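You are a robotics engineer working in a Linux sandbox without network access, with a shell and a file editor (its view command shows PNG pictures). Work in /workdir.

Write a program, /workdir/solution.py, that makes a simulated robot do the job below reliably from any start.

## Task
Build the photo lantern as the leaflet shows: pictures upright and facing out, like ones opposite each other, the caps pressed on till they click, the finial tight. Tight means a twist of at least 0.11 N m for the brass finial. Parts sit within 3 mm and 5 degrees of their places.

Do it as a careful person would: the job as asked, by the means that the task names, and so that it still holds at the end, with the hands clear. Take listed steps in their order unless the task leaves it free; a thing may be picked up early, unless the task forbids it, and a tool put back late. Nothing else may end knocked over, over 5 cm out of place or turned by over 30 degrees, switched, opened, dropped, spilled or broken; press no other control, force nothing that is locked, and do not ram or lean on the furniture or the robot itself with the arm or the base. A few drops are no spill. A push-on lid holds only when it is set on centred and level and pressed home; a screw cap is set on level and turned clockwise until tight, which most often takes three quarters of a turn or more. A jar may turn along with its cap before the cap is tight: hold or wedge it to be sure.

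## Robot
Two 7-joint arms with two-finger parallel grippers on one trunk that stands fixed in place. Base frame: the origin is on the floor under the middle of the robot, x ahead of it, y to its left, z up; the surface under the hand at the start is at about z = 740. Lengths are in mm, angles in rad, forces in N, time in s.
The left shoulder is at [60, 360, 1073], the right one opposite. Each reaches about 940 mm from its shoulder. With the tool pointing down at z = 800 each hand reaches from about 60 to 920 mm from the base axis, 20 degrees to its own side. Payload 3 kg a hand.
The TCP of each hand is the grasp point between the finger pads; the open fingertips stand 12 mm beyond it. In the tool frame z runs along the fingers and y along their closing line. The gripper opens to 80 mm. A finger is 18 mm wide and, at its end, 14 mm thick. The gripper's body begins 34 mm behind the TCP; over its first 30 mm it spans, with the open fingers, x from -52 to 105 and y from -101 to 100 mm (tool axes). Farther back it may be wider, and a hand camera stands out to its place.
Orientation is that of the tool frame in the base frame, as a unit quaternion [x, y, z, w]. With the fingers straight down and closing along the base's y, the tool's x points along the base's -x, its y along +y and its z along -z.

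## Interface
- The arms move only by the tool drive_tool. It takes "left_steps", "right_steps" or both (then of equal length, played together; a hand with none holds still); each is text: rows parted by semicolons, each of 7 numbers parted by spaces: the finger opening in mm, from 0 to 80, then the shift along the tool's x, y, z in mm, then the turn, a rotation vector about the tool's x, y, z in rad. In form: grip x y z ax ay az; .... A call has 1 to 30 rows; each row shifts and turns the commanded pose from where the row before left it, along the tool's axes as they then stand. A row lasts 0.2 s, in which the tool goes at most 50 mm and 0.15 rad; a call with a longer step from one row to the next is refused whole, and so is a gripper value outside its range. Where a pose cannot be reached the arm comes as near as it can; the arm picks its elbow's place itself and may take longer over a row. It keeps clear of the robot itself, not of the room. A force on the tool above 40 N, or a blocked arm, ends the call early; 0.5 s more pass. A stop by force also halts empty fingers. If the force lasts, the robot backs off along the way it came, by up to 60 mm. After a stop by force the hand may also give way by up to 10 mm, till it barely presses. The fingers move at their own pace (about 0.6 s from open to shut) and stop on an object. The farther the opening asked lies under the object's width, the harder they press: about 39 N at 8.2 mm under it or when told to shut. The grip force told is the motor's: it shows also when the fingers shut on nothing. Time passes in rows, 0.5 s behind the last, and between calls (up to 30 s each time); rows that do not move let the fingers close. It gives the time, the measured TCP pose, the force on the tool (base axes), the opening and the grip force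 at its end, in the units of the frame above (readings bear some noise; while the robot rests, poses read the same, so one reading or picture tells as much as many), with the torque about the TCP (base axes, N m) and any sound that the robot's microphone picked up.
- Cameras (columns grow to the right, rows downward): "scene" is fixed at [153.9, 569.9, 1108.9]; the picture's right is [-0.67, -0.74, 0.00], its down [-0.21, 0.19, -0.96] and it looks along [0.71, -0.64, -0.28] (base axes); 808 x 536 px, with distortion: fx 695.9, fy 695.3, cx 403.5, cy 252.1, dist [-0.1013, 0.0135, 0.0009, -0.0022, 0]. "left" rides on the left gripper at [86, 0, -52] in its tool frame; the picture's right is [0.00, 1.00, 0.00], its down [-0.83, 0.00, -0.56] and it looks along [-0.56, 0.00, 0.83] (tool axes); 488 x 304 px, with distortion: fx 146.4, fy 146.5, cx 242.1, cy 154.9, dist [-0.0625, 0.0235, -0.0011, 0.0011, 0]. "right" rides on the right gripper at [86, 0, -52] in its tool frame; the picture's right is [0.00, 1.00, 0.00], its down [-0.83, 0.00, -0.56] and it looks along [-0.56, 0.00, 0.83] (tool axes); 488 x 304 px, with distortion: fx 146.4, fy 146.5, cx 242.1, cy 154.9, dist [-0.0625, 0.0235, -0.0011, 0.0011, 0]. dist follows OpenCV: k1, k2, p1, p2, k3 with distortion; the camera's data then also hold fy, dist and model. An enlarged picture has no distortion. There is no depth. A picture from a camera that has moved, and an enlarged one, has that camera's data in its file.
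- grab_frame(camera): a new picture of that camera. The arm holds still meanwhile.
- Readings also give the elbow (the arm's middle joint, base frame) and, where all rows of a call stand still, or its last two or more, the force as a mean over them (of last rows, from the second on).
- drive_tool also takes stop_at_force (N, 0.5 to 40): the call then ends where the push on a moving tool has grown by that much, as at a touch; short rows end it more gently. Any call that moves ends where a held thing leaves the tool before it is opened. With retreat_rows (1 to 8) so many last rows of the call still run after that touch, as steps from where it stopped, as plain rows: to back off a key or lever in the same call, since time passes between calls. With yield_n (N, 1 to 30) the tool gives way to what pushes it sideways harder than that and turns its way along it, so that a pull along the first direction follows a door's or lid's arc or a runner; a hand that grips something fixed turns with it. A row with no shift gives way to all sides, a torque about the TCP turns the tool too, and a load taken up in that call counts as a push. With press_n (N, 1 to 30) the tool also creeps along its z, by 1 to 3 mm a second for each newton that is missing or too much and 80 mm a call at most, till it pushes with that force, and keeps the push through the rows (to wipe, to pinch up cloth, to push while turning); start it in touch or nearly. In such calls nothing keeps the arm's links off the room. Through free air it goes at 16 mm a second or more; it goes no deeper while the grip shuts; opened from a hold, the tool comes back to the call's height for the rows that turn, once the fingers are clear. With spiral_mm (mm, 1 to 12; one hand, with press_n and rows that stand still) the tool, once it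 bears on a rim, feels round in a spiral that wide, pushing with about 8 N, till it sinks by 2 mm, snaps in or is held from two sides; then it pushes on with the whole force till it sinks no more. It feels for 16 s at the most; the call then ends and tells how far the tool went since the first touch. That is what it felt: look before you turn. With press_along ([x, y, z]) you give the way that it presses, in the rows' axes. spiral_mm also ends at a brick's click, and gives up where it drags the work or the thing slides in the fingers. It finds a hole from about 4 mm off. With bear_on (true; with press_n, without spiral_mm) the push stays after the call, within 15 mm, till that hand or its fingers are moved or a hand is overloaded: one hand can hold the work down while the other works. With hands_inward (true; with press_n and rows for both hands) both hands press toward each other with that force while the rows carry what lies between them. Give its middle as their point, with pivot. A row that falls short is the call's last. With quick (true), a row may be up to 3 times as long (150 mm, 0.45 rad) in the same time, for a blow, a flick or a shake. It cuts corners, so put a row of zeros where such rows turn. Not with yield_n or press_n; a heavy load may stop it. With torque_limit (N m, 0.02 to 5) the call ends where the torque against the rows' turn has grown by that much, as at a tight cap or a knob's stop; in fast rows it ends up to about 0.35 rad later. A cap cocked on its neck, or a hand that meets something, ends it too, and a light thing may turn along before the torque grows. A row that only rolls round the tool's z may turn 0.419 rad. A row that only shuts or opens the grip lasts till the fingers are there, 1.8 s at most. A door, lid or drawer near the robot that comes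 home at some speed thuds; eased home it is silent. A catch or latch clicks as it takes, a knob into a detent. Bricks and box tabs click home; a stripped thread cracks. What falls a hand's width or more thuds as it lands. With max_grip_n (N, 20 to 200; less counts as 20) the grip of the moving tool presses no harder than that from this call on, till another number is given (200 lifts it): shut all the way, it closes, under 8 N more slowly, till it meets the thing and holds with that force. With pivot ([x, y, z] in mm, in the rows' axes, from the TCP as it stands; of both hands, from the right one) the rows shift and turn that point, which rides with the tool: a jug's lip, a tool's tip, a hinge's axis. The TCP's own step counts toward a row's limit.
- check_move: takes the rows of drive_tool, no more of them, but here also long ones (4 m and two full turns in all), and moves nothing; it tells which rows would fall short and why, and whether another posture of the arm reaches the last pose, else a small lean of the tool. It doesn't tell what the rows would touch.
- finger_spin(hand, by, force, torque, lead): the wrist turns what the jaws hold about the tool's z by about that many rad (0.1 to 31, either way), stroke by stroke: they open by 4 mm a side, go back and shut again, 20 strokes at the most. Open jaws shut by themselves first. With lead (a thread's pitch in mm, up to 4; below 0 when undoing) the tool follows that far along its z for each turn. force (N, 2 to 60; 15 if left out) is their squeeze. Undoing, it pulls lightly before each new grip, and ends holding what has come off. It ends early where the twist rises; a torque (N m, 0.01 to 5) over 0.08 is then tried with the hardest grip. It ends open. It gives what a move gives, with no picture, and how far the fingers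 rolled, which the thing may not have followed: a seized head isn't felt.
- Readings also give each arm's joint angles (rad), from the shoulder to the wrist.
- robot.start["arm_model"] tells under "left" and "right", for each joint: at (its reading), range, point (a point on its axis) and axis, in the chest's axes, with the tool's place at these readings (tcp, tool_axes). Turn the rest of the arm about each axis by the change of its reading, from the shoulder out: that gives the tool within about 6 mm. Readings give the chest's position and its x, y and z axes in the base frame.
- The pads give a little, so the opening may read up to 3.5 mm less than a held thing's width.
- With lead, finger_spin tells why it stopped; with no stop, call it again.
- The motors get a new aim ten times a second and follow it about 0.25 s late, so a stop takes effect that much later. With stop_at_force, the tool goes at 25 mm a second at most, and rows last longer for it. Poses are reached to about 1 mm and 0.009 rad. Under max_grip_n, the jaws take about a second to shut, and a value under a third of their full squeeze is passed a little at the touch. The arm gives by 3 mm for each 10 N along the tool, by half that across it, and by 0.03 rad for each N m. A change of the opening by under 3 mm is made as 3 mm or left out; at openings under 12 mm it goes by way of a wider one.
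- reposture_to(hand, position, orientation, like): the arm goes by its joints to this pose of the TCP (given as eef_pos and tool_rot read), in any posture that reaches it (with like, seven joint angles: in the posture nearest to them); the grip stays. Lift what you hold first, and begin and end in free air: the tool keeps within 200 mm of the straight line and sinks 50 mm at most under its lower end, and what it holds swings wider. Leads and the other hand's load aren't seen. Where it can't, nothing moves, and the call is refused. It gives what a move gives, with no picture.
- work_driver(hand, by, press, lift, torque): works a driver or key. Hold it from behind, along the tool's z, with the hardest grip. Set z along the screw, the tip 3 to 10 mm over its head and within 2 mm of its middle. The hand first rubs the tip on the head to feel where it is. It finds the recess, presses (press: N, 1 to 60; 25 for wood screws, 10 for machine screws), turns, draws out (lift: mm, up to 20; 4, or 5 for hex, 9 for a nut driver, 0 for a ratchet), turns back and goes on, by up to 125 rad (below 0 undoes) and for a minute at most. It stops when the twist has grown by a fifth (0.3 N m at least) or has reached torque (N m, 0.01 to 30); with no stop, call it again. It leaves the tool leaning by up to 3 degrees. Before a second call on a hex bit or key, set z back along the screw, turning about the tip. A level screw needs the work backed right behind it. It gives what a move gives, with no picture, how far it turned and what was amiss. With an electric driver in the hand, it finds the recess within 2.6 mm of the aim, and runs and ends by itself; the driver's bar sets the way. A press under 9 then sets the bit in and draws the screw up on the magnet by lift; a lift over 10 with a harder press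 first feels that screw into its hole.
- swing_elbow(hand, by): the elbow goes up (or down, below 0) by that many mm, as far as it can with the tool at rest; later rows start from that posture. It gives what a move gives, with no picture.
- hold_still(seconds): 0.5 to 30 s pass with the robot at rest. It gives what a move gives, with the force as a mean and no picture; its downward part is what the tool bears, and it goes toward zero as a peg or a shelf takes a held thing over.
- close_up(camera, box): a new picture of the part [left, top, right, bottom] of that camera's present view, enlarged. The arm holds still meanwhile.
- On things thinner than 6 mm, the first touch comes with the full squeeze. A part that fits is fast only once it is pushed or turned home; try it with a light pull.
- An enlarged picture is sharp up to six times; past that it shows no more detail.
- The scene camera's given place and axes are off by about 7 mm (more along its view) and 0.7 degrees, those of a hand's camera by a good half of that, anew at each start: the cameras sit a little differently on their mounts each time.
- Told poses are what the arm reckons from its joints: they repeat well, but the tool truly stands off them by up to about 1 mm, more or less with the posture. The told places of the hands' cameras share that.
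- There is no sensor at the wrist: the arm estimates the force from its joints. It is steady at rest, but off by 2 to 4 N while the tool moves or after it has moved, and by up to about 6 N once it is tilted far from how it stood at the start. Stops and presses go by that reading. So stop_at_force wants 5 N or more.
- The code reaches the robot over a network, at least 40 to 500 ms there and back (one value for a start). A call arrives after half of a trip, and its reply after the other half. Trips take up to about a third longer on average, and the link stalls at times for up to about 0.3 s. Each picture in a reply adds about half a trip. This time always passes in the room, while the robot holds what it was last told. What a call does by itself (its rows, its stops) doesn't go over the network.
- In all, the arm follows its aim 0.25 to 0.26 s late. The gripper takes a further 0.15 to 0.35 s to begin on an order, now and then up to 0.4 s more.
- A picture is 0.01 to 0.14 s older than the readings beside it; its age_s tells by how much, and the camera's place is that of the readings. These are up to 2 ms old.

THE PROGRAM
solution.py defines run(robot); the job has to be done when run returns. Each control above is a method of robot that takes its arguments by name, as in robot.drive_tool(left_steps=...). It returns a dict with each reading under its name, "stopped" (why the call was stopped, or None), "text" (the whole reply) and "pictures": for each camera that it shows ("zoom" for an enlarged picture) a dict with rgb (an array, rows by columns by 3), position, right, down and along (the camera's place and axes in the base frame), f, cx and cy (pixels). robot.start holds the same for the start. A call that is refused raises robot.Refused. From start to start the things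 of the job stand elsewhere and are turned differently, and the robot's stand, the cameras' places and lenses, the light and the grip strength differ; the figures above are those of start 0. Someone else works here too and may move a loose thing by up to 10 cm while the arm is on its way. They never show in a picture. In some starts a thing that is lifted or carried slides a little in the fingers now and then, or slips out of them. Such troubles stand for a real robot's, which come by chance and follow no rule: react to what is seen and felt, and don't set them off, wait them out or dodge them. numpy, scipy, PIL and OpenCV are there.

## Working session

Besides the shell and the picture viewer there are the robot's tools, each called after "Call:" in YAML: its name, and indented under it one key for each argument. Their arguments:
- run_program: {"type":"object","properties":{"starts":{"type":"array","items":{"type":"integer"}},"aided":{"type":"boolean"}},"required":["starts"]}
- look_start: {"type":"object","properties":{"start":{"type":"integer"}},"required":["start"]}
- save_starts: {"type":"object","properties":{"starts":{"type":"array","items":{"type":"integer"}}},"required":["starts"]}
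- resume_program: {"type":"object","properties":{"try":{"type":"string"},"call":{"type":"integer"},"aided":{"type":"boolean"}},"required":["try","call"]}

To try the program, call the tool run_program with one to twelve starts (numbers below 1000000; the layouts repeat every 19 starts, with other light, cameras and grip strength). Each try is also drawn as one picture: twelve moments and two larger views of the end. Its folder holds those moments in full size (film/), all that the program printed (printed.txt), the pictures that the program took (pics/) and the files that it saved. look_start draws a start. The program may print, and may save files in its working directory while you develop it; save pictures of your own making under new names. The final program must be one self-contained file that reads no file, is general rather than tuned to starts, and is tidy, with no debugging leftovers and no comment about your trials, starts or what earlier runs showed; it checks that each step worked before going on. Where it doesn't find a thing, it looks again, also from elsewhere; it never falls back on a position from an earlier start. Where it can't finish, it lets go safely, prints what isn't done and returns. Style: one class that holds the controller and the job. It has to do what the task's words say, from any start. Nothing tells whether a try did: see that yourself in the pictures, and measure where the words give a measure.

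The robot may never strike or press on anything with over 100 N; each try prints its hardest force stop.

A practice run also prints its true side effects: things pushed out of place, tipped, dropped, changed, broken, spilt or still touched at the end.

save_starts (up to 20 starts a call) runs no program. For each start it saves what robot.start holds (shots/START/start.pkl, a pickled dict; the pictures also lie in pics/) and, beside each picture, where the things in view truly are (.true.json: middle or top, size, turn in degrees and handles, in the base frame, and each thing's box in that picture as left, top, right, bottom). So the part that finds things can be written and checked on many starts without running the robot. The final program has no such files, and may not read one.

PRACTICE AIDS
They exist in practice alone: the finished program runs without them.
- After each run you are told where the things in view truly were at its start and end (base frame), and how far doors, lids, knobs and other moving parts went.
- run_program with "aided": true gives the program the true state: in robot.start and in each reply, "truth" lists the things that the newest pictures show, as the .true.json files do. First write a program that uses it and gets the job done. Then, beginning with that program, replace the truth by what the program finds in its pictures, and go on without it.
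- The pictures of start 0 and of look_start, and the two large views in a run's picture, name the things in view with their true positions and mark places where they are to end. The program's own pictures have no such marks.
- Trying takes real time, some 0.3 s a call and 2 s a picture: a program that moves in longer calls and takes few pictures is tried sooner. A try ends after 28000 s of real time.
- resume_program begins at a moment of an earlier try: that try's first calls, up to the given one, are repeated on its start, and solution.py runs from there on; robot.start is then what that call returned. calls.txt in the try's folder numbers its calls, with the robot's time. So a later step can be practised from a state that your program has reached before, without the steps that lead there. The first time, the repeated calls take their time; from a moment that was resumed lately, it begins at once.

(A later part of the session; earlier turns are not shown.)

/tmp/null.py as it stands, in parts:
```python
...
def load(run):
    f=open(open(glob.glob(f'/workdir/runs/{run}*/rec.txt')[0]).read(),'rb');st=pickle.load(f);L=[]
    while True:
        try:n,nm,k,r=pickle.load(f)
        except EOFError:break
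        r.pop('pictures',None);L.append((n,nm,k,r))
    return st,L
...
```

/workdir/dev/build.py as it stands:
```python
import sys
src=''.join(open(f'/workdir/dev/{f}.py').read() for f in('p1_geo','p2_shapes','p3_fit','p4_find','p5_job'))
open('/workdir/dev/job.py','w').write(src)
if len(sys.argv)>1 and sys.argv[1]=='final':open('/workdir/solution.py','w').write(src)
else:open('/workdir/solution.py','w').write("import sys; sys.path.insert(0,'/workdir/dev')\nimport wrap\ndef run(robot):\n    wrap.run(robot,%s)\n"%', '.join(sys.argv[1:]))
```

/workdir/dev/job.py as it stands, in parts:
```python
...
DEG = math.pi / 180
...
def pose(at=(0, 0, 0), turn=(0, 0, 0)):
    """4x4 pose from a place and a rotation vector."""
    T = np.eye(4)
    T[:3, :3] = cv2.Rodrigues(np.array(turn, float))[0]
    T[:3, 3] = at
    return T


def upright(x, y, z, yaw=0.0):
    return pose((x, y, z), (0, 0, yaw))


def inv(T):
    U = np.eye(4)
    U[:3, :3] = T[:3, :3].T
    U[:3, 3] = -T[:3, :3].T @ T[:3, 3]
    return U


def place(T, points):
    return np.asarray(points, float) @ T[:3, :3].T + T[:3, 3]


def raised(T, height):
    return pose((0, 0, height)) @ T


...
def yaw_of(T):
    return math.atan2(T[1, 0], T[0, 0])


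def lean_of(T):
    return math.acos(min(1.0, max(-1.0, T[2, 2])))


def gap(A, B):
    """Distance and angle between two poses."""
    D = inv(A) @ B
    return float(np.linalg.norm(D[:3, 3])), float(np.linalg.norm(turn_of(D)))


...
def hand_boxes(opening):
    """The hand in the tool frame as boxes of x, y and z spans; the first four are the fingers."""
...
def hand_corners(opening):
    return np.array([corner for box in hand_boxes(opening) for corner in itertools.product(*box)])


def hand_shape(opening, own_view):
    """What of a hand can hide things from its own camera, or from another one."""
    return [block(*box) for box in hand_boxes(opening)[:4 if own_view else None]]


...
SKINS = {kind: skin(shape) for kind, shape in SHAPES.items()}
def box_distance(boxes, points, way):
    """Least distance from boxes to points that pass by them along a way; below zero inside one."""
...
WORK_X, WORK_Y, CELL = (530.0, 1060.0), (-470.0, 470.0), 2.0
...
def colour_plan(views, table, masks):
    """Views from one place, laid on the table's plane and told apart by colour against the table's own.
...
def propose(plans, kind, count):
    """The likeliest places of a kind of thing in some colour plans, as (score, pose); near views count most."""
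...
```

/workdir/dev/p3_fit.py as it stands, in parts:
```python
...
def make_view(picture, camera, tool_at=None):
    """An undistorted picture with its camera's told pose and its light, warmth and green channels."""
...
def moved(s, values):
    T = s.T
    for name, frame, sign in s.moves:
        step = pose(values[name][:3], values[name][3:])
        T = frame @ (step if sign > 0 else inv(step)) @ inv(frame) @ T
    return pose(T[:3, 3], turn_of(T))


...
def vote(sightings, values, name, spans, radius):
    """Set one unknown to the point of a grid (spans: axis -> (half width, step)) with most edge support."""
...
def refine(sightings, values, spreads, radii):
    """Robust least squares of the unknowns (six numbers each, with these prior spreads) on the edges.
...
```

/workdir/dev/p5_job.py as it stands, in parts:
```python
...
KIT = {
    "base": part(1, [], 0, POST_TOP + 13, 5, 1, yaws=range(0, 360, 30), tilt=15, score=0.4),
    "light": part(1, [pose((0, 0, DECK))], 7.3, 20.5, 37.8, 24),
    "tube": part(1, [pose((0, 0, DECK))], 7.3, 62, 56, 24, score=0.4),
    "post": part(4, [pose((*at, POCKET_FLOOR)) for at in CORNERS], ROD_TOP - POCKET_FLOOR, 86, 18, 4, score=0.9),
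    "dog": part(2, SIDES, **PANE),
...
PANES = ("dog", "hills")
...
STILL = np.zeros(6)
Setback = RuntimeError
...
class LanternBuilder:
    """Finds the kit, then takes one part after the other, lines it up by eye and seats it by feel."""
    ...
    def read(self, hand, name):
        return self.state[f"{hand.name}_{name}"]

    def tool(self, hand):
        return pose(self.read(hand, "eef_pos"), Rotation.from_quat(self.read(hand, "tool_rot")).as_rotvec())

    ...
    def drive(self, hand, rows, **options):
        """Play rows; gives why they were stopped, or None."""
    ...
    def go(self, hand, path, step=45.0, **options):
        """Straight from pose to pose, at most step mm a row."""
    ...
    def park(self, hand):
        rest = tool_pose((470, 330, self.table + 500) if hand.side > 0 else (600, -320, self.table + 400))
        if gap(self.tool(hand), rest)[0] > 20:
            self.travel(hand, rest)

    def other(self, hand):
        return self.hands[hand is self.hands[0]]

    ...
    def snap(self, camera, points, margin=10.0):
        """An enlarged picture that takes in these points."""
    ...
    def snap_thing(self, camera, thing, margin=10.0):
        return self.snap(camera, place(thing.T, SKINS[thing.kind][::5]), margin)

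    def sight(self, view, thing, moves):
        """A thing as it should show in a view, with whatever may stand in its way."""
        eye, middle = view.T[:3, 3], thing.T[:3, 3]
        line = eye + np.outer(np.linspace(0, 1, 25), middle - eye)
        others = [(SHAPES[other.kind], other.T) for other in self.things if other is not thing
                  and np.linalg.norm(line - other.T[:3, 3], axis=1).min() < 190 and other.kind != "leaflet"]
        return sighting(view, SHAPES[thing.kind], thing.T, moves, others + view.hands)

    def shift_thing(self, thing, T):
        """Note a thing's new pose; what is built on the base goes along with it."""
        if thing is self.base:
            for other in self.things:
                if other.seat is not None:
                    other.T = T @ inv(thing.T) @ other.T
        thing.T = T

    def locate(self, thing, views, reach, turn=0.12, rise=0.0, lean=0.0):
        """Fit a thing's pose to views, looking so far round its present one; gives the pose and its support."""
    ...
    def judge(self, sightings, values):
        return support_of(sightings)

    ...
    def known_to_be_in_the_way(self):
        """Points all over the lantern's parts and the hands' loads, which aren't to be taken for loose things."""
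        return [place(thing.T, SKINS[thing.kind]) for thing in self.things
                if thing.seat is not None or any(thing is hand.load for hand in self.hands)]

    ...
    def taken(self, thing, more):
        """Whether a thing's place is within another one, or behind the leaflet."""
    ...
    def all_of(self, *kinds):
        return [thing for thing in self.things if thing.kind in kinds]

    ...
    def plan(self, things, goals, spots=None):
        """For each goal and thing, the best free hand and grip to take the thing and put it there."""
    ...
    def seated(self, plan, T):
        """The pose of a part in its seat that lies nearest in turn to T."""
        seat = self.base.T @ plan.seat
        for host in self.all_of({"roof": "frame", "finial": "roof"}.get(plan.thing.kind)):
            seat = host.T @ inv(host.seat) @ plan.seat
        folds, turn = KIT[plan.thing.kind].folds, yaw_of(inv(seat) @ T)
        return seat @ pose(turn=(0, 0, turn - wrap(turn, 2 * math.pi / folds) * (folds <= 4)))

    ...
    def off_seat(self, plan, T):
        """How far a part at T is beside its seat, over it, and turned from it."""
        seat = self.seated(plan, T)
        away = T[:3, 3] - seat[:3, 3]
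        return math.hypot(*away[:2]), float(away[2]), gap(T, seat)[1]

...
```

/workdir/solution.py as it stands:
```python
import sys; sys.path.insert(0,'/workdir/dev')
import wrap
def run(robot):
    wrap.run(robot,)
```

```bash
cd /workdir/dev; cat > /tmp/ed.py <<'E'
class Ed:
    def __init__(s,f):s.f='/workdir/dev/'+f;s.s=open(s.f).read()
    def __enter__(s):return s
    def __exit__(s,t,*a):
        if t is None:open(s.f,'w').write(s.s)
    def __call__(s,a,b):
        assert s.s.count(a)==1,(s.s.count(a),a)
        s.s=s.s.replace(a,b)
    def method(s,name,text,indent='    '):
        import re
        m=re.search(rf'^{indent}def {name}\(.*?(?=^{indent}(def |# ---|@)|^\S|\Z)',s.s,re.S|re.M) if indent else re.search(rf'^def {name}\(.*?(?=^[^\s)]|\Z)',s.s,re.S|re.M)
        assert m,name
        old=m.group(0);tail=old[len(old.rstrip('\n')):]
        s.s=s.s[:m.start()]+(text.strip('\n')+tail if text.strip() else '')+s.s[m.end():]
E
python3 - <<'E'
import sys;sys.path.insert(0,'/tmp')
from ed import Ed
with Ed('p3_fit.py') as e:
    e.method('support_of','''
def support_of(sightings, blind=0.0):
    """The share of the expected edges that the pictures bear out; blind where next to none is in view."""
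    total = sum(s.count for s in sightings)
    return sum(s.count * s.share for s in sightings) / total if total >= 12 else blind
''','')
with Ed('p5_job.py') as e:
    e.method('measure','''
    def measure(self, plan, reach, enough):
        """Measure a part and the lantern together; gives how well the pictures bear the part out.

        The part is sought where it should be and, unless the support for that is enough, more widely.
        """
        hand, thing, base = plan.hand, plan.thing, self.base.T
        if hand.load:
            frame, spans = self.tool(hand), {0: (12, 0.6), 2: (14, 0.7), 4: (0.2, 0.012)}
            tight, wide = np.array([0.7, 0.3, 0.7, 0.004, 0.006, 0.004]), np.array([6, 0.5, 8, 0.01, 0.1, 0.01])
            thing.T = frame @ plan.hold
        else:
            frame, spans = thing.T, {2: (12, 0.7)}
            tight, wide = np.array([0.7, 0.7, 0.7, 0.004, 0.004, 0.01]), np.array([1, 1, 8, 0.03, 0.03, 0.02])
        views = [self.snap_thing(hand.name, thing, 6), self.snap_thing(hand.name, self.base, 5)]
        mouth = raised(base @ plan.seat, KIT[thing.kind].entry)
        if hand.load and thing.T[2, 3] > mouth[2, 3]:
            foot = SKINS[thing.kind][SKINS[thing.kind][:, 2] < 12]
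            views.append(self.snap(hand.name, [place(T, foot) for T in (mouth, thing.T)], 8))
        onlookers = ["scene"] * self.scene_helps + [self.other(hand).name] * (thing.kind in PANES or not self.scene_helps)
        views += [self.snap_thing(camera, seen, 8) for camera in onlookers for seen in (thing, self.base)]
        hosts = [self.base] + [other for other in self.all_of("frame", "roof") if other.fast]
        spreads = dict(base=np.array([reach, reach, 0.6, 0.001, 0.001, 0.004 * reach]), part=tight)
        spreads.update({camera: np.array([1.5, 1.5, 1.5, 0.001, 0.001, 0.002]) for camera in onlookers})
        spreads.update({host.kind: np.array([0.5, 0.5, 0.4, 0.002, 0.002, 0.01]) for host in hosts[1:]})
        values = {name: np.zeros(6) for name in spreads}
        of_part, of_base = [], []
        for view in views:
            drift = [(view.camera, base, 1)] if view.camera in onlookers else []
            of_part.append(self.sight(view, thing, [("part", frame, 1)] + drift))
            for host in hosts:
                own = [] if host is self.base else [(host.kind, host.T, 1)]
                of_base.append(self.sight(view, host, own + [("base", base, 1)] + drift))
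        near = [s for s in of_base if s.view.camera == hand.name]
        if reach > 3:
            vote(near, values, "base", {0: (reach, 0.6), 1: (reach, 0.6), 5: (0.008 * reach, 0.01)}, 2 * reach)
        refine(of_base, values, spreads, (2.5, 1.6))
        refine(of_part + of_base, values, spreads, (2, 1.4, 1, 0.7))
        self.judge(of_part + of_base, values)
        if max(support_of(near), support_of(of_base)) < 0.5:
            raise Setback("the base is not where it was")
        support, slid = support_of(of_part, blind=0.5), None
        if support < enough:
            trial = dict(values, part=np.zeros(6))
            vote(of_part, trial, "part", spans, 28)
            refine(of_part + of_base, trial, dict(spreads, part=wide), (2, 1.4, 1, 0.7))
            self.judge(of_part + of_base, trial)
            if support_of(of_part) > max(support + 0.06, 0.6) and sum(s.count for s in of_part) > 60:
                values, support, slid = trial, support_of(of_part), True
        for host, s in zip(hosts, near):
            self.shift_thing(host, moved(s, values))
        thing.T = moved(of_part[0], values)
        if hand.load:
            hand.hold = inv(frame) @ thing.T
            plan.hold = hand.hold if slid else plan.hold
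        return support
''')
    e("if self.measure(plan, 7) < 0.35:","if self.measure(plan, 7, 0.95) < 0.35:")
    e("            self.measure(plan, 3)\n","            self.measure(plan, 3, 0.8)\n")
    e('''        if felt > kit.rest:
            return False
        self.drive(hand, [STILL])
        self.measure(plan, 2)
''','''        if felt > kit.rest + 8:
            return False
        self.drive(hand, [STILL])
        self.measure(plan, 2, 0.5 if felt < kit.rest else 0.95)
''')
    e.method('confirm','''
    def confirm(self, plan, reach):
        """How far over its seat a part shows that the hand has left; infinite if askew, None if it isn't there."""
        thing = plan.thing
        thing.T = self.seated(plan, thing.T)
        if self.measure(plan, reach, 0.5) < 0.3:
            return None
        beside, over, _ = self.off_seat(plan, thing.T)
        if beside > 3 or lean_of(thing.T) > 5 * DEG:
            return math.inf
        if thing.kind not in ("frame", "roof"):
            thing.T = raised(self.seated(plan, thing.T), over)
        return over
''')
    e('''        hand.load, hand.hold, hand.plan, plan.origin = plan.thing, inv(plan.grip), plan, hand.aim
''','''        plan.hold, plan.origin = inv(plan.grip), plan.thing.T
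        hand.load, hand.hold, hand.plan = plan.thing, plan.hold, plan
''')
    e("goal = plan.origin @ inv(plan.grip) @ inv(hand.hold)","goal = plan.origin @ plan.take @ inv(plan.grip) @ inv(hand.hold)")
    e('''            if len(free) == 1:
                self.park(self.other(hand))
''','''            self.park(self.other(hand))
''')
    e.method('clearance','''
    @staticmethod
    def nearness(T, opening, things):
        """How near the hand comes to these things on its way straight down to T."""
        back = inv(T)
        points = [place(back @ thing.T, SKINS[thing.kind]) for thing in things
                  if np.linalg.norm(thing.T[:3, 3] - T[:3, 3]) < (700 if thing.kind == "leaflet" else 330)]
        points = np.vstack(points + [np.zeros((0, 3))])
        near = np.abs(points[:, :2] - (28, 0)) < (100 + 130 * abs(T[2, 0]), 122)
        return box_distance(hand_boxes(opening), points[near.all(axis=1) & (points[:, 2] < 32)], -T[2, :3])

    def clearance(self, T, opening, things):
        """The same, also to the table, the wall on the right and what lies at the bench's left end."""
        x, y, z = place(T, hand_corners(opening)).T
        room = min(z.min() - self.table + 2, y.min() - WORK_Y[0], np.maximum(WORK_Y[1] - y, z - self.table - 90).min())
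        return min(room, self.nearness(T, opening, things)) if room > 0 else room
''')
    e("self.clearance(T, hand.grip, leaflets) > 12","self.nearness(T, hand.grip, leaflets) > 12")
    e('''        leaflets = [thing for thing in self.things if thing.kind == "leaflet"]
''','')
    e("self.nearness(T, hand.grip, leaflets)",'self.nearness(T, hand.grip, self.all_of("leaflet"))')
    e.method('follow','''
    def follow(self, plan, views, reach):
        """Look at the thing that is to be taken; gives the tool pose that takes it."""
        thing, before = plan.thing, plan.thing.T @ plan.take
        views.append(self.snap_thing(plan.hand.name, thing, reach + 4))
        T, support = self.locate(thing, views, reach, 0.015 * reach)
        if support is None:
            return before
        if support < 0.5:
            raise Setback(f"the {thing.kind} is not where it was")
        if thing.kind in PANES:
            top = place(T, (0, 0, KIT[thing.kind].height))
            T = upright(*top[:2], T[2, 3], yaw_of(T))
        self.shift_thing(thing, T)
        return T @ plan.take
''')
    e("        return moved(sightings[0], values), self.judge(sightings, values)\n","        self.judge(sightings, values)\n        return moved(sightings[0], values), support_of(sightings, blind)\n")
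    e("def locate(self, thing, views, reach, turn=0.12, rise=0.0, lean=0.0):","def locate(self, thing, views, reach, turn=0.12, rise=0.0, lean=0.0, blind=0.0):")
    e("self.locate(thing, views, reach, 0.015 * reach)","self.locate(thing, views, reach, 0.015 * reach, blind=None)")
    e('''        if not stopped:
            stopped = self.go(hand, [self.follow(plan, views, 3)], 30, stop_at_force=9)
        if stopped:
            raise Setback(f"the hand met something over the {thing.kind}")
''','''        if not stopped:
            goal = self.follow(plan, views, 4)
            stopped = self.go(hand, [goal], 12, stop_at_force=9)
        if stopped or gap(self.tool(hand), goal)[0] > 4:
            raise Setback(f"the hand does not get down to the {thing.kind}")
''')
    e("                if support > 0.5 or kind != \"frame\":\n","                if (support > 0.5 or kind != \"frame\") and not self.taken(thing, found):\n")
E
python3 build.py; cat > /tmp/d.py <<'E'
import sys;sys.path.insert(0,'/workdir/dev')
from wrap import *
def plans_of(run,which=1):
    """views of the surveys of a recorded run"""
    f=open(open(glob.glob(f'/workdir/runs/{run}*/rec.txt')[0]).read(),'rb');st=pickle.load(f)
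    sts=sorted(int(os.path.basename(x)[5:-4]) for x in glob.glob(f'/workdir/runs/{run}*/state*.pkl'));n0=sts[which-1]
    b=job.LanternBuilder.__new__(job.LanternBuilder);vars(b).update(pickle.load(open(glob.glob(f'/workdir/runs/{run}*/state{n0}.pkl')[0],'rb')))
    groups=[[]];state=dict(st)
    while True:
        n,nm,k,r=pickle.load(f)
        if n>n0:break
        state.update(r)
        if nm!='close_up':
            if groups[-1]:groups.append([])
            continue
        c=k['camera']
        if c=='scene':continue
        v=make_view(r['pictures']['zoom'],c,state[c+'_eef_pos']);v.T=v.told@pose(b.mounts[c][:3],b.mounts[c][3:]);v.opening=state[c+'_width']
        b.state=dict(state);v.hands=[(hand_shape(b.read(h,'width'),h.name==c),b.tool(h)) for h in b.hands];groups[-1].append(v)
    G=[g for g in groups if len(g)==6][-2:]
    return b,[colour_plan(g,b.table,b.known_to_be_in_the_way()) for g in G]
if __name__=='__main__':
  for run in ['025_start108','025_start109','025_start101','023_start1']:
    b,plans=plans_of(run);print(run,[(round(s,2),int(T[0,3]),int(T[1,3])) for s,T in propose(plans,'post',8)])
E
cp /tmp/d.py sv.py; python3 sv.py
```

```text
025_start108 [(1.28, 848, -202), (1.24, 852, -260), (1.23, 846, -146), (1.15, 848, -84), (1.12, 832, -256), (0.98, 828, -200), (0.82, 826, -148), (0.74, 732, 320)]
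025_start109 [(1.28, 884, -178), (1.2, 868, -64), (1.16, 878, -120), (0.95, 860, -8), (0.94, 864, -176), (0.89, 880, -10), (0.84, 888, -66), (0.82, 858, -126)]
025_start101 [(1.25, 838, -190), (1.25, 842, -246), (1.23, 832, -132), (1.05, 826, -82), (0.93, 822, -240), (0.9, 818, -188), (0.85, 812, -138), (0.83, 862, -250)]
023_start1 [(1.27, 886, -172), (1.21, 866, -56), (1.2, 874, -114), (1.19, 852, -4), (0.98, 866, -170), (0.84, 854, -120), (0.79, 846, -62), (0.76, 998, -44)]
```

```bash
cd /workdir/dev; ls; wc -l p*.py wrap.py build.py; ls ../runs | tail -20
```

```text
__pycache__
around.sh
build.py
fits.py
job.py
kin.py
lib.py
mont.py
off.py
p1_geo.py
p2_shapes.py
p3_fit.py
p4_find.py
p5_job.py
p5_old.py
sv.py
wrap.py
   209 p1_geo.py
   107 p2_shapes.py
   159 p3_fit.py
   129 p4_find.py
   960 p5_job.py
   679 p5_old.py
   109 wrap.py
     5 build.py
  2357 total
020_start0
021_start0
022_start0
023_start0
023_start1
023_start15
023_start5
024_start1
025_start101
025_start102
025_start103
025_start104
025_start105
025_start106
025_start107
025_start108
025_start109
025_start110
025_start111
025_start112
```

```bash
cd /workdir/dev; cat p1_geo.py p2_shapes.py
```

```text
"""Builds the photo lantern of the leaflet with two arms and three cameras."""
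import contextlib
import functools
import itertools
import math
from types import SimpleNamespace as Record

import cv2
import numpy as np
from scipy import ndimage
from scipy.optimize import linear_sum_assignment
from scipy.spatial import KDTree
from scipy.spatial.transform import Rotation

UP = np.array([0.0, 0.0, 1.0])
DEG = math.pi / 180


# ---------------------------------------------------------------- poses

def pose(at=(0, 0, 0), turn=(0, 0, 0)):
    """4x4 pose from a place and a rotation vector."""
    T = np.eye(4)
    T[:3, :3] = cv2.Rodrigues(np.array(turn, float))[0]
    T[:3, 3] = at
    return T


def upright(x, y, z, yaw=0.0):
    return pose((x, y, z), (0, 0, yaw))


def inv(T):
    U = np.eye(4)
    U[:3, :3] = T[:3, :3].T
    U[:3, 3] = -T[:3, :3].T @ T[:3, 3]
    return U


def place(T, points):
    return np.asarray(points, float) @ T[:3, :3].T + T[:3, 3]


def raised(T, height):
    return pose((0, 0, height)) @ T


def turn_of(T):
    return Rotation.from_matrix(T[:3, :3]).as_rotvec()


def yaw_of(T):
    return math.atan2(T[1, 0], T[0, 0])


def lean_of(T):
    return math.acos(min(1.0, max(-1.0, T[2, 2])))


def gap(A, B):
    """Distance and angle between two poses."""
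    D = inv(A) @ B
    return float(np.linalg.norm(D[:3, 3])), float(np.linalg.norm(turn_of(D)))


def wrap(angle, period=2 * math.pi):
    return (angle + period / 2) % period - period / 2


def unit(v):
    v = np.asarray(v, float)
    return v / np.maximum(np.linalg.norm(v, axis=-1, keepdims=True), 1e-9)


def tool_pose(at, yaw=0.0, tilt=0.0):
    """Fingers down, the camera looking along the heading yaw; tilt swings the fingers ahead."""
    return upright(*at, yaw) @ pose(turn=(0, math.pi - tilt, 0))


# ---------------------------------------------------------------- solids and their edges

DARK, PALE, WARM, PLAIN = (-1, 0, 0), (1, 0, 0), (0, 1, 0), (0, 0, 0)


def loft(profile, tone, square=False, at=(0, 0), depth=None, solid=True, rims=None, sides=None):
    """A round or square body from its (z, half width) profile, with the edges a camera sees.

    rims and sides pick the profile's corners and stretches that show as edges (all by default).
    """
    part = Record(planes=[], cones=[], lines=[], rings=[], walls=[], tone=np.array(tone, np.float32))
    x, y = at

    def corners(z, r):
        return [(x + a * r, y + b * (depth or r), z) for a, b in ((1, 1), (-1, 1), (-1, -1), (1, -1))]

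    for i, (z, r) in enumerate(profile):
        if rims is None or i in rims:
            if square:
                c = corners(z, r)
                part.lines += zip(c, c[1:] + c[:1])
            else:
                part.rings.append((x, y, z, r))
    for i, ((z0, r0), (z1, r1)) in enumerate(zip(profile, profile[1:])):
        if z1 <= z0:
            continue
        if sides is None or i in sides:
            if square:
                part.lines += zip(corners(z0, r0), corners(z1, r1))
            else:
                part.walls.append((x, y, z0, r0, z1, r1))
        if solid:
            k = (r1 - r0) / (z1 - z0)
            r = r0 - k * z0
            ky, ry = (0, depth) if depth else (k, r)
            part.planes.append([(0, 0, -1, -z0), (0, 0, 1, z1), (1, 0, -k, r + x), (-1, 0, -k, r - x),
                                (0, 1, -ky, ry + y), (0, -1, -ky, ry - y)])
            part.cones.append((x, y, 1e3, 0) if square else (x, y, r, k))
    return part


def block(x, y, z, tone=PLAIN, edges=False):
    """A box given by its three spans."""
    shown = None if edges else ()
    return loft([(h, (x[1] - x[0]) / 2) for h in z], tone, True, (sum(x) / 2, sum(y) / 2),
                (y[1] - y[0]) / 2, rims=shown, sides=shown)


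def strokes(lines, tone):
    part = loft([], tone)
    part.lines = list(lines)
    return part


def merge(*parts):
    """One part, of the first one's tone."""
    whole = loft([], parts[0].tone)
    for key in ("planes", "cones", "lines", "rings", "walls"):
        setattr(whole, key, [item for part in parts for item in getattr(part, key)])
    return whole


def blocked(parts, eye, points, margin=0.0, reach=1.0):
    """Whether the rays from eye through points meet the parts before reach (1: at the point)."""
    planes = np.array([p for part in parts for p in part.planes], float).reshape(-1, 6, 4)
    cones = np.array([c for part in parts for c in part.cones], float).reshape(-1, 4)
    ray = points - eye
    room = planes[..., 3] - margin - planes[..., :3] @ eye
    rate = (ray @ planes[..., :3].reshape(-1, 3).T).reshape(len(ray), -1, 6)
    t = room / np.where(np.abs(rate) < 1e-9, 1e-9, rate)
    enter = np.maximum(np.where(rate <= -1e-9, t, 0).max(axis=2), 0)
    leave = np.minimum(np.where(rate > -1e-9, t, reach).min(axis=2), reach)
    off = eye[:2] - cones[:, :2]
    radius = cones[:, 2] - margin + cones[:, 3] * eye[2]
    grow = ray[:, 2:] * cones[:, 3]
    a = (ray[:, :2] ** 2).sum(axis=1)[:, None] - grow ** 2
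    b = ray[:, :2] @ off.T - grow * radius
    c = (off ** 2).sum(axis=1) - radius ** 2
    middle = np.clip(-b / np.where(np.abs(a) < 1e-9, 1e-9, a), enter, np.maximum(enter, leave))
    least = np.min([(a * s + 2 * b) * s + c for s in (enter, middle, leave)], axis=0)
    return ((enter < leave) & (least < 0)).any(axis=1)


def edge_points(part, eye, step):
    """Points and directions along a part's edges and along its round walls' outlines."""
    lines = list(part.lines)
    for x, y, z0, r0, z1, r1 in part.walls:
        away = math.hypot(eye[0] - x, eye[1] - y)
        ratio = (r0 + (r1 - r0) * (eye[2] - z0) / (z1 - z0)) / max(away, 1e-6)
        if abs(ratio) < 1:
            for sign in (1, -1):
                a = math.atan2(eye[1] - y, eye[0] - x) + sign * math.acos(ratio)
                lines.append([(x + r * math.cos(a), y + r * math.sin(a), z) for z, r in ((z0, r0), (z1, r1))])
    points, ways = [np.zeros((0, 3))], [np.zeros((0, 3))]
    for a, b in np.array(lines, float).reshape(-1, 2, 3):
        n = max(1, int(np.linalg.norm(b - a) / step))
        points.append(a + np.outer((np.arange(n) + 0.5) / n, b - a))
        ways.append(np.tile(unit(b - a), (n, 1)))
    for x, y, z, r in part.rings:
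        a = np.linspace(0, 2 * math.pi, max(12, int(2 * math.pi * r / step)), endpoint=False)
        points.append(np.c_[x + r * np.cos(a), y + r * np.sin(a), np.full(len(a), z)])
        ways.append(np.c_[-np.sin(a), np.cos(a), np.zeros(len(a))])
    return np.vstack(points), np.vstack(ways)


def outline(shape, eye, step):
    """A shape's edge points seen from eye, their directions, and the colour step expected across each."""
    found = []
    for part in shape:
        points, ways = edge_points(part, eye, step)
        sight = unit(points - eye)
        across = np.cross(sight, ways)
        keep = np.linalg.norm(across, axis=1) > 0.25
        keep &= ~blocked(shape, eye, points - 0.4 * sight, 0.12) if keep.any() else keep
        points, ways, across = points[keep], ways[keep], unit(across[keep])
        if not len(points):
            continue
        side = np.zeros(len(points))
        keep = np.ones(len(points), bool)
        if part.planes:
            plus, minus, far_plus, far_minus = (blocked([part], eye, points + d * across, reach=9.0)
                                                for d in (0.15, -0.15, 1.2, -1.2))
            side = plus * 1.0 - minus
            keep = (side != 0) | (far_plus & far_minus)
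        found.append((points[keep], ways[keep], side[keep, None] * part.tone))
    if not found:
        return np.zeros((0, 3)), np.zeros((0, 3)), np.zeros((0, 3))
    return tuple(np.vstack(column) for column in zip(*found))


# ---------------------------------------------------------------- the kit and the hands (mm)

ROD = 45.0
CORNERS = [(ROD, ROD), (ROD, -ROD), (-ROD, ROD), (-ROD, -ROD)]
DECK, POCKET_FLOOR, ROD_TOP = 24.0, 20.0, 128.0
POST_TOP = POCKET_FLOOR + 92
FRAME_TOP = POST_TOP + 8
NECK_TOP = FRAME_TOP + 38
CAP_TOP = 15.2

SHAPES = {
    "base": [merge(loft([(2, 64), (DECK, 64)], WARM, True, rims=[1]),
                   *[loft([(DECK, 9.75)], WARM, True, at) for at in CORNERS]),
             merge(loft([(DECK, 23.9), (31.3, 23.9)], DARK), loft([(31.3, 19.75)], DARK)),
             *[loft([(DECK, 2.5), (ROD_TOP - 1.5, 2.5), (ROD_TOP, 1.5)], PLAIN, at=at, rims=[2], sides=[0])
               for at in CORNERS]],
    "light": [loft([(1, 18.9), (21.8, 18.9), (22.4, 18.2)], PALE, rims=[0, 2], sides=[0]),
              loft([(22.5, 2), (28.5, 3.7), (39.5, 0.6)], PLAIN, rims=[], sides=[1])],
    "tube": [merge(loft([(0, 28), (70, 28)], PALE), loft([(70, 24.9)], PALE))],
    "post": [loft([(0, 8.3), (3, 9.1), (89, 9.1), (92, 8.3)], DARK, True, rims=[0, 3])],
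    "pane": [block((-1.2, 1.2), (-39.4, 39.4), (0, 86), edges=True)],
    "frame": [merge(*[block(x, y, (0, 8), WARM) for wide, bar in [((-58, 58), (33, 58)), ((-58, 58), (-58, -33))]
                      for x, y in ((wide, bar), (bar, wide))],
                    loft([(0, 58), (8, 58)], WARM, True, solid=False), loft([(8, 33), (0, 33)], WARM, True),
                    *[loft([(8, 3.05)], WARM, at=at) for at in CORNERS])],
    "cap": [loft([(0, 7.4), (12.2, 7.4), (CAP_TOP, 4)], PLAIN)],
    "roof": [merge(loft([(0, 30.5), (2, 32), (7, 32), (7, 36.5), (10.2, 36.5), (30, 11)], DARK, True,
                        rims=[0, 3, 4], sides=[3, 4]),
                   loft([(30, 10.8), (45.2, 10.8)], DARK, rims=[1])),
             loft([(45.2, 2.9), (53.2, 2.9)], PLAIN, rims=[])],
    "finial": [loft([(0, 12), (10.2, 12), (10.2, 9.3), (13.3, 4), (19.2, 7.3), (26.3, 3.7)], PLAIN,
                    rims=[0, 1, 5], sides=[0, 4])],
    "rail": [block((-18, 18), (-52, 52), (-8, 14))],
    "board": [block((-28, 28), (-28, 28), (-12, 0))],
    "leaflet": [block((0, 2), (-225, 225), (0, 300))],
}
SHAPES["dog"] = SHAPES["hills"] = SHAPES["pane"]
LEAFLET_LEAN = 0.45

CAMERA_MOUNT = pose((86, 0, -52))
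CAMERA_MOUNT[:3, :3] = Rotation.from_matrix([[0, -0.8268, -0.5625], [1, 0, 0], [0, -0.5625, 0.8268]]).as_matrix()
FINGER_TIP = 11.5


def hand_boxes(opening):
    """The hand in the tool frame as boxes of x, y and z spans; the first four are the fingers."""
    w = opening / 2
    fingers = [((-x, x), sorted((s * (w + near), s * (w + far))), z) for s in (1, -1)
               for x, near, far, z in ((9, 0, 14.5, (-6, FINGER_TIP)), (10.5, 7, 26, (-34, -6)))]
    return np.array(fingers + [((-21, 21), (-102, 102), (-60, -34)), ((-31, 31), (-102, 102), (-105, -60)),
                               ((-53, -25), (-30, 30), (-97, -52)), ((25, 80), (-6, 6), (-105, -66)),
                               ((72, 108), (-15, 15), (-90, -46)), ((-48, 48), (-48, 48), (-260, -105))], float)


def hand_corners(opening):
    return np.array([corner for box in hand_boxes(opening) for corner in itertools.product(*box)])


def hand_shape(opening, own_view):
    """What of a hand can hide things from its own camera, or from another one."""
    return [block(*box) for box in hand_boxes(opening)[:4 if own_view else None]]


def finger_marks(opening):
    """The two faces of each dark finger pad that a hand's camera sees, with their clear edges."""
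    parts = []
    for s in (1, -1):
        def at(x, y, z):
            return x, s * (opening / 2 + y), z
        front = block((8.75, 8.8), sorted((s * opening / 2, s * (opening / 2 + 9.45))), (-6.3, 9.2), DARK)
        front.lines = [(at(8.8, 9.45, -4.5), at(8.8, 9.45, 8)), (at(8.8, 2, 9.2), at(8.8, 8, 9.2))]
        back = block((-8.1, 8.8), sorted((s * opening / 2, s * (opening / 2 + 8.1))), (-6.3, -6.25), DARK)
        back.lines = [(at(7, 8.1, -6.3), at(-7, 8.1, -6.3)), (at(-8.1, 1.5, -6.3), at(-8.1, 7, -6.3))]
        parts += [front, back]
    return parts


def skin(shape):
    """Points all over a shape's surface, for clearance checks."""
    points = [edge_points(part, np.array([0.0, 0.0, 1e4]), 4.0)[0] for part in shape]
    for part in shape:
        for planes, (x, y, r, k) in zip(np.array(part.planes, float), part.cones):
            z0, z1 = -planes[0, 3], planes[1, 3]
            step = 4.0 if z1 - z0 < 150 else 12.0
            for z in np.linspace(z0, z1, 2 + int((z1 - z0) / step)):
                if r < 1e3:
                    layer = loft([(z, r + k * z)], PLAIN, at=(x, y))
                else:
                    layer = loft([(z, planes[2, 3] - x - planes[2, 2] * z)], PLAIN, True, (x, y),
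                                 planes[4, 3] - y - planes[4, 2] * z)
                points.append(edge_points(layer, None, step + 2)[0])
    return np.vstack(points)


SKINS = {kind: skin(shape) for kind, shape in SHAPES.items()}


def box_distance(boxes, points, way):
    """Least distance from boxes to points that pass by them along a way; below zero inside one."""
    if not len(points):
        return math.inf
    ahead = np.maximum(boxes[:, 2].T[:, None] - points[:, 2:], 0) / way[2]
    outside = np.abs(points[:, None] + ahead[..., None] * way - boxes.mean(axis=2)) - np.ptp(boxes, axis=2) / 2
    worst = outside.max(axis=3)
    return float(worst.min() if worst.min() < 0 else np.linalg.norm(np.maximum(outside, 0), axis=3).min())
```

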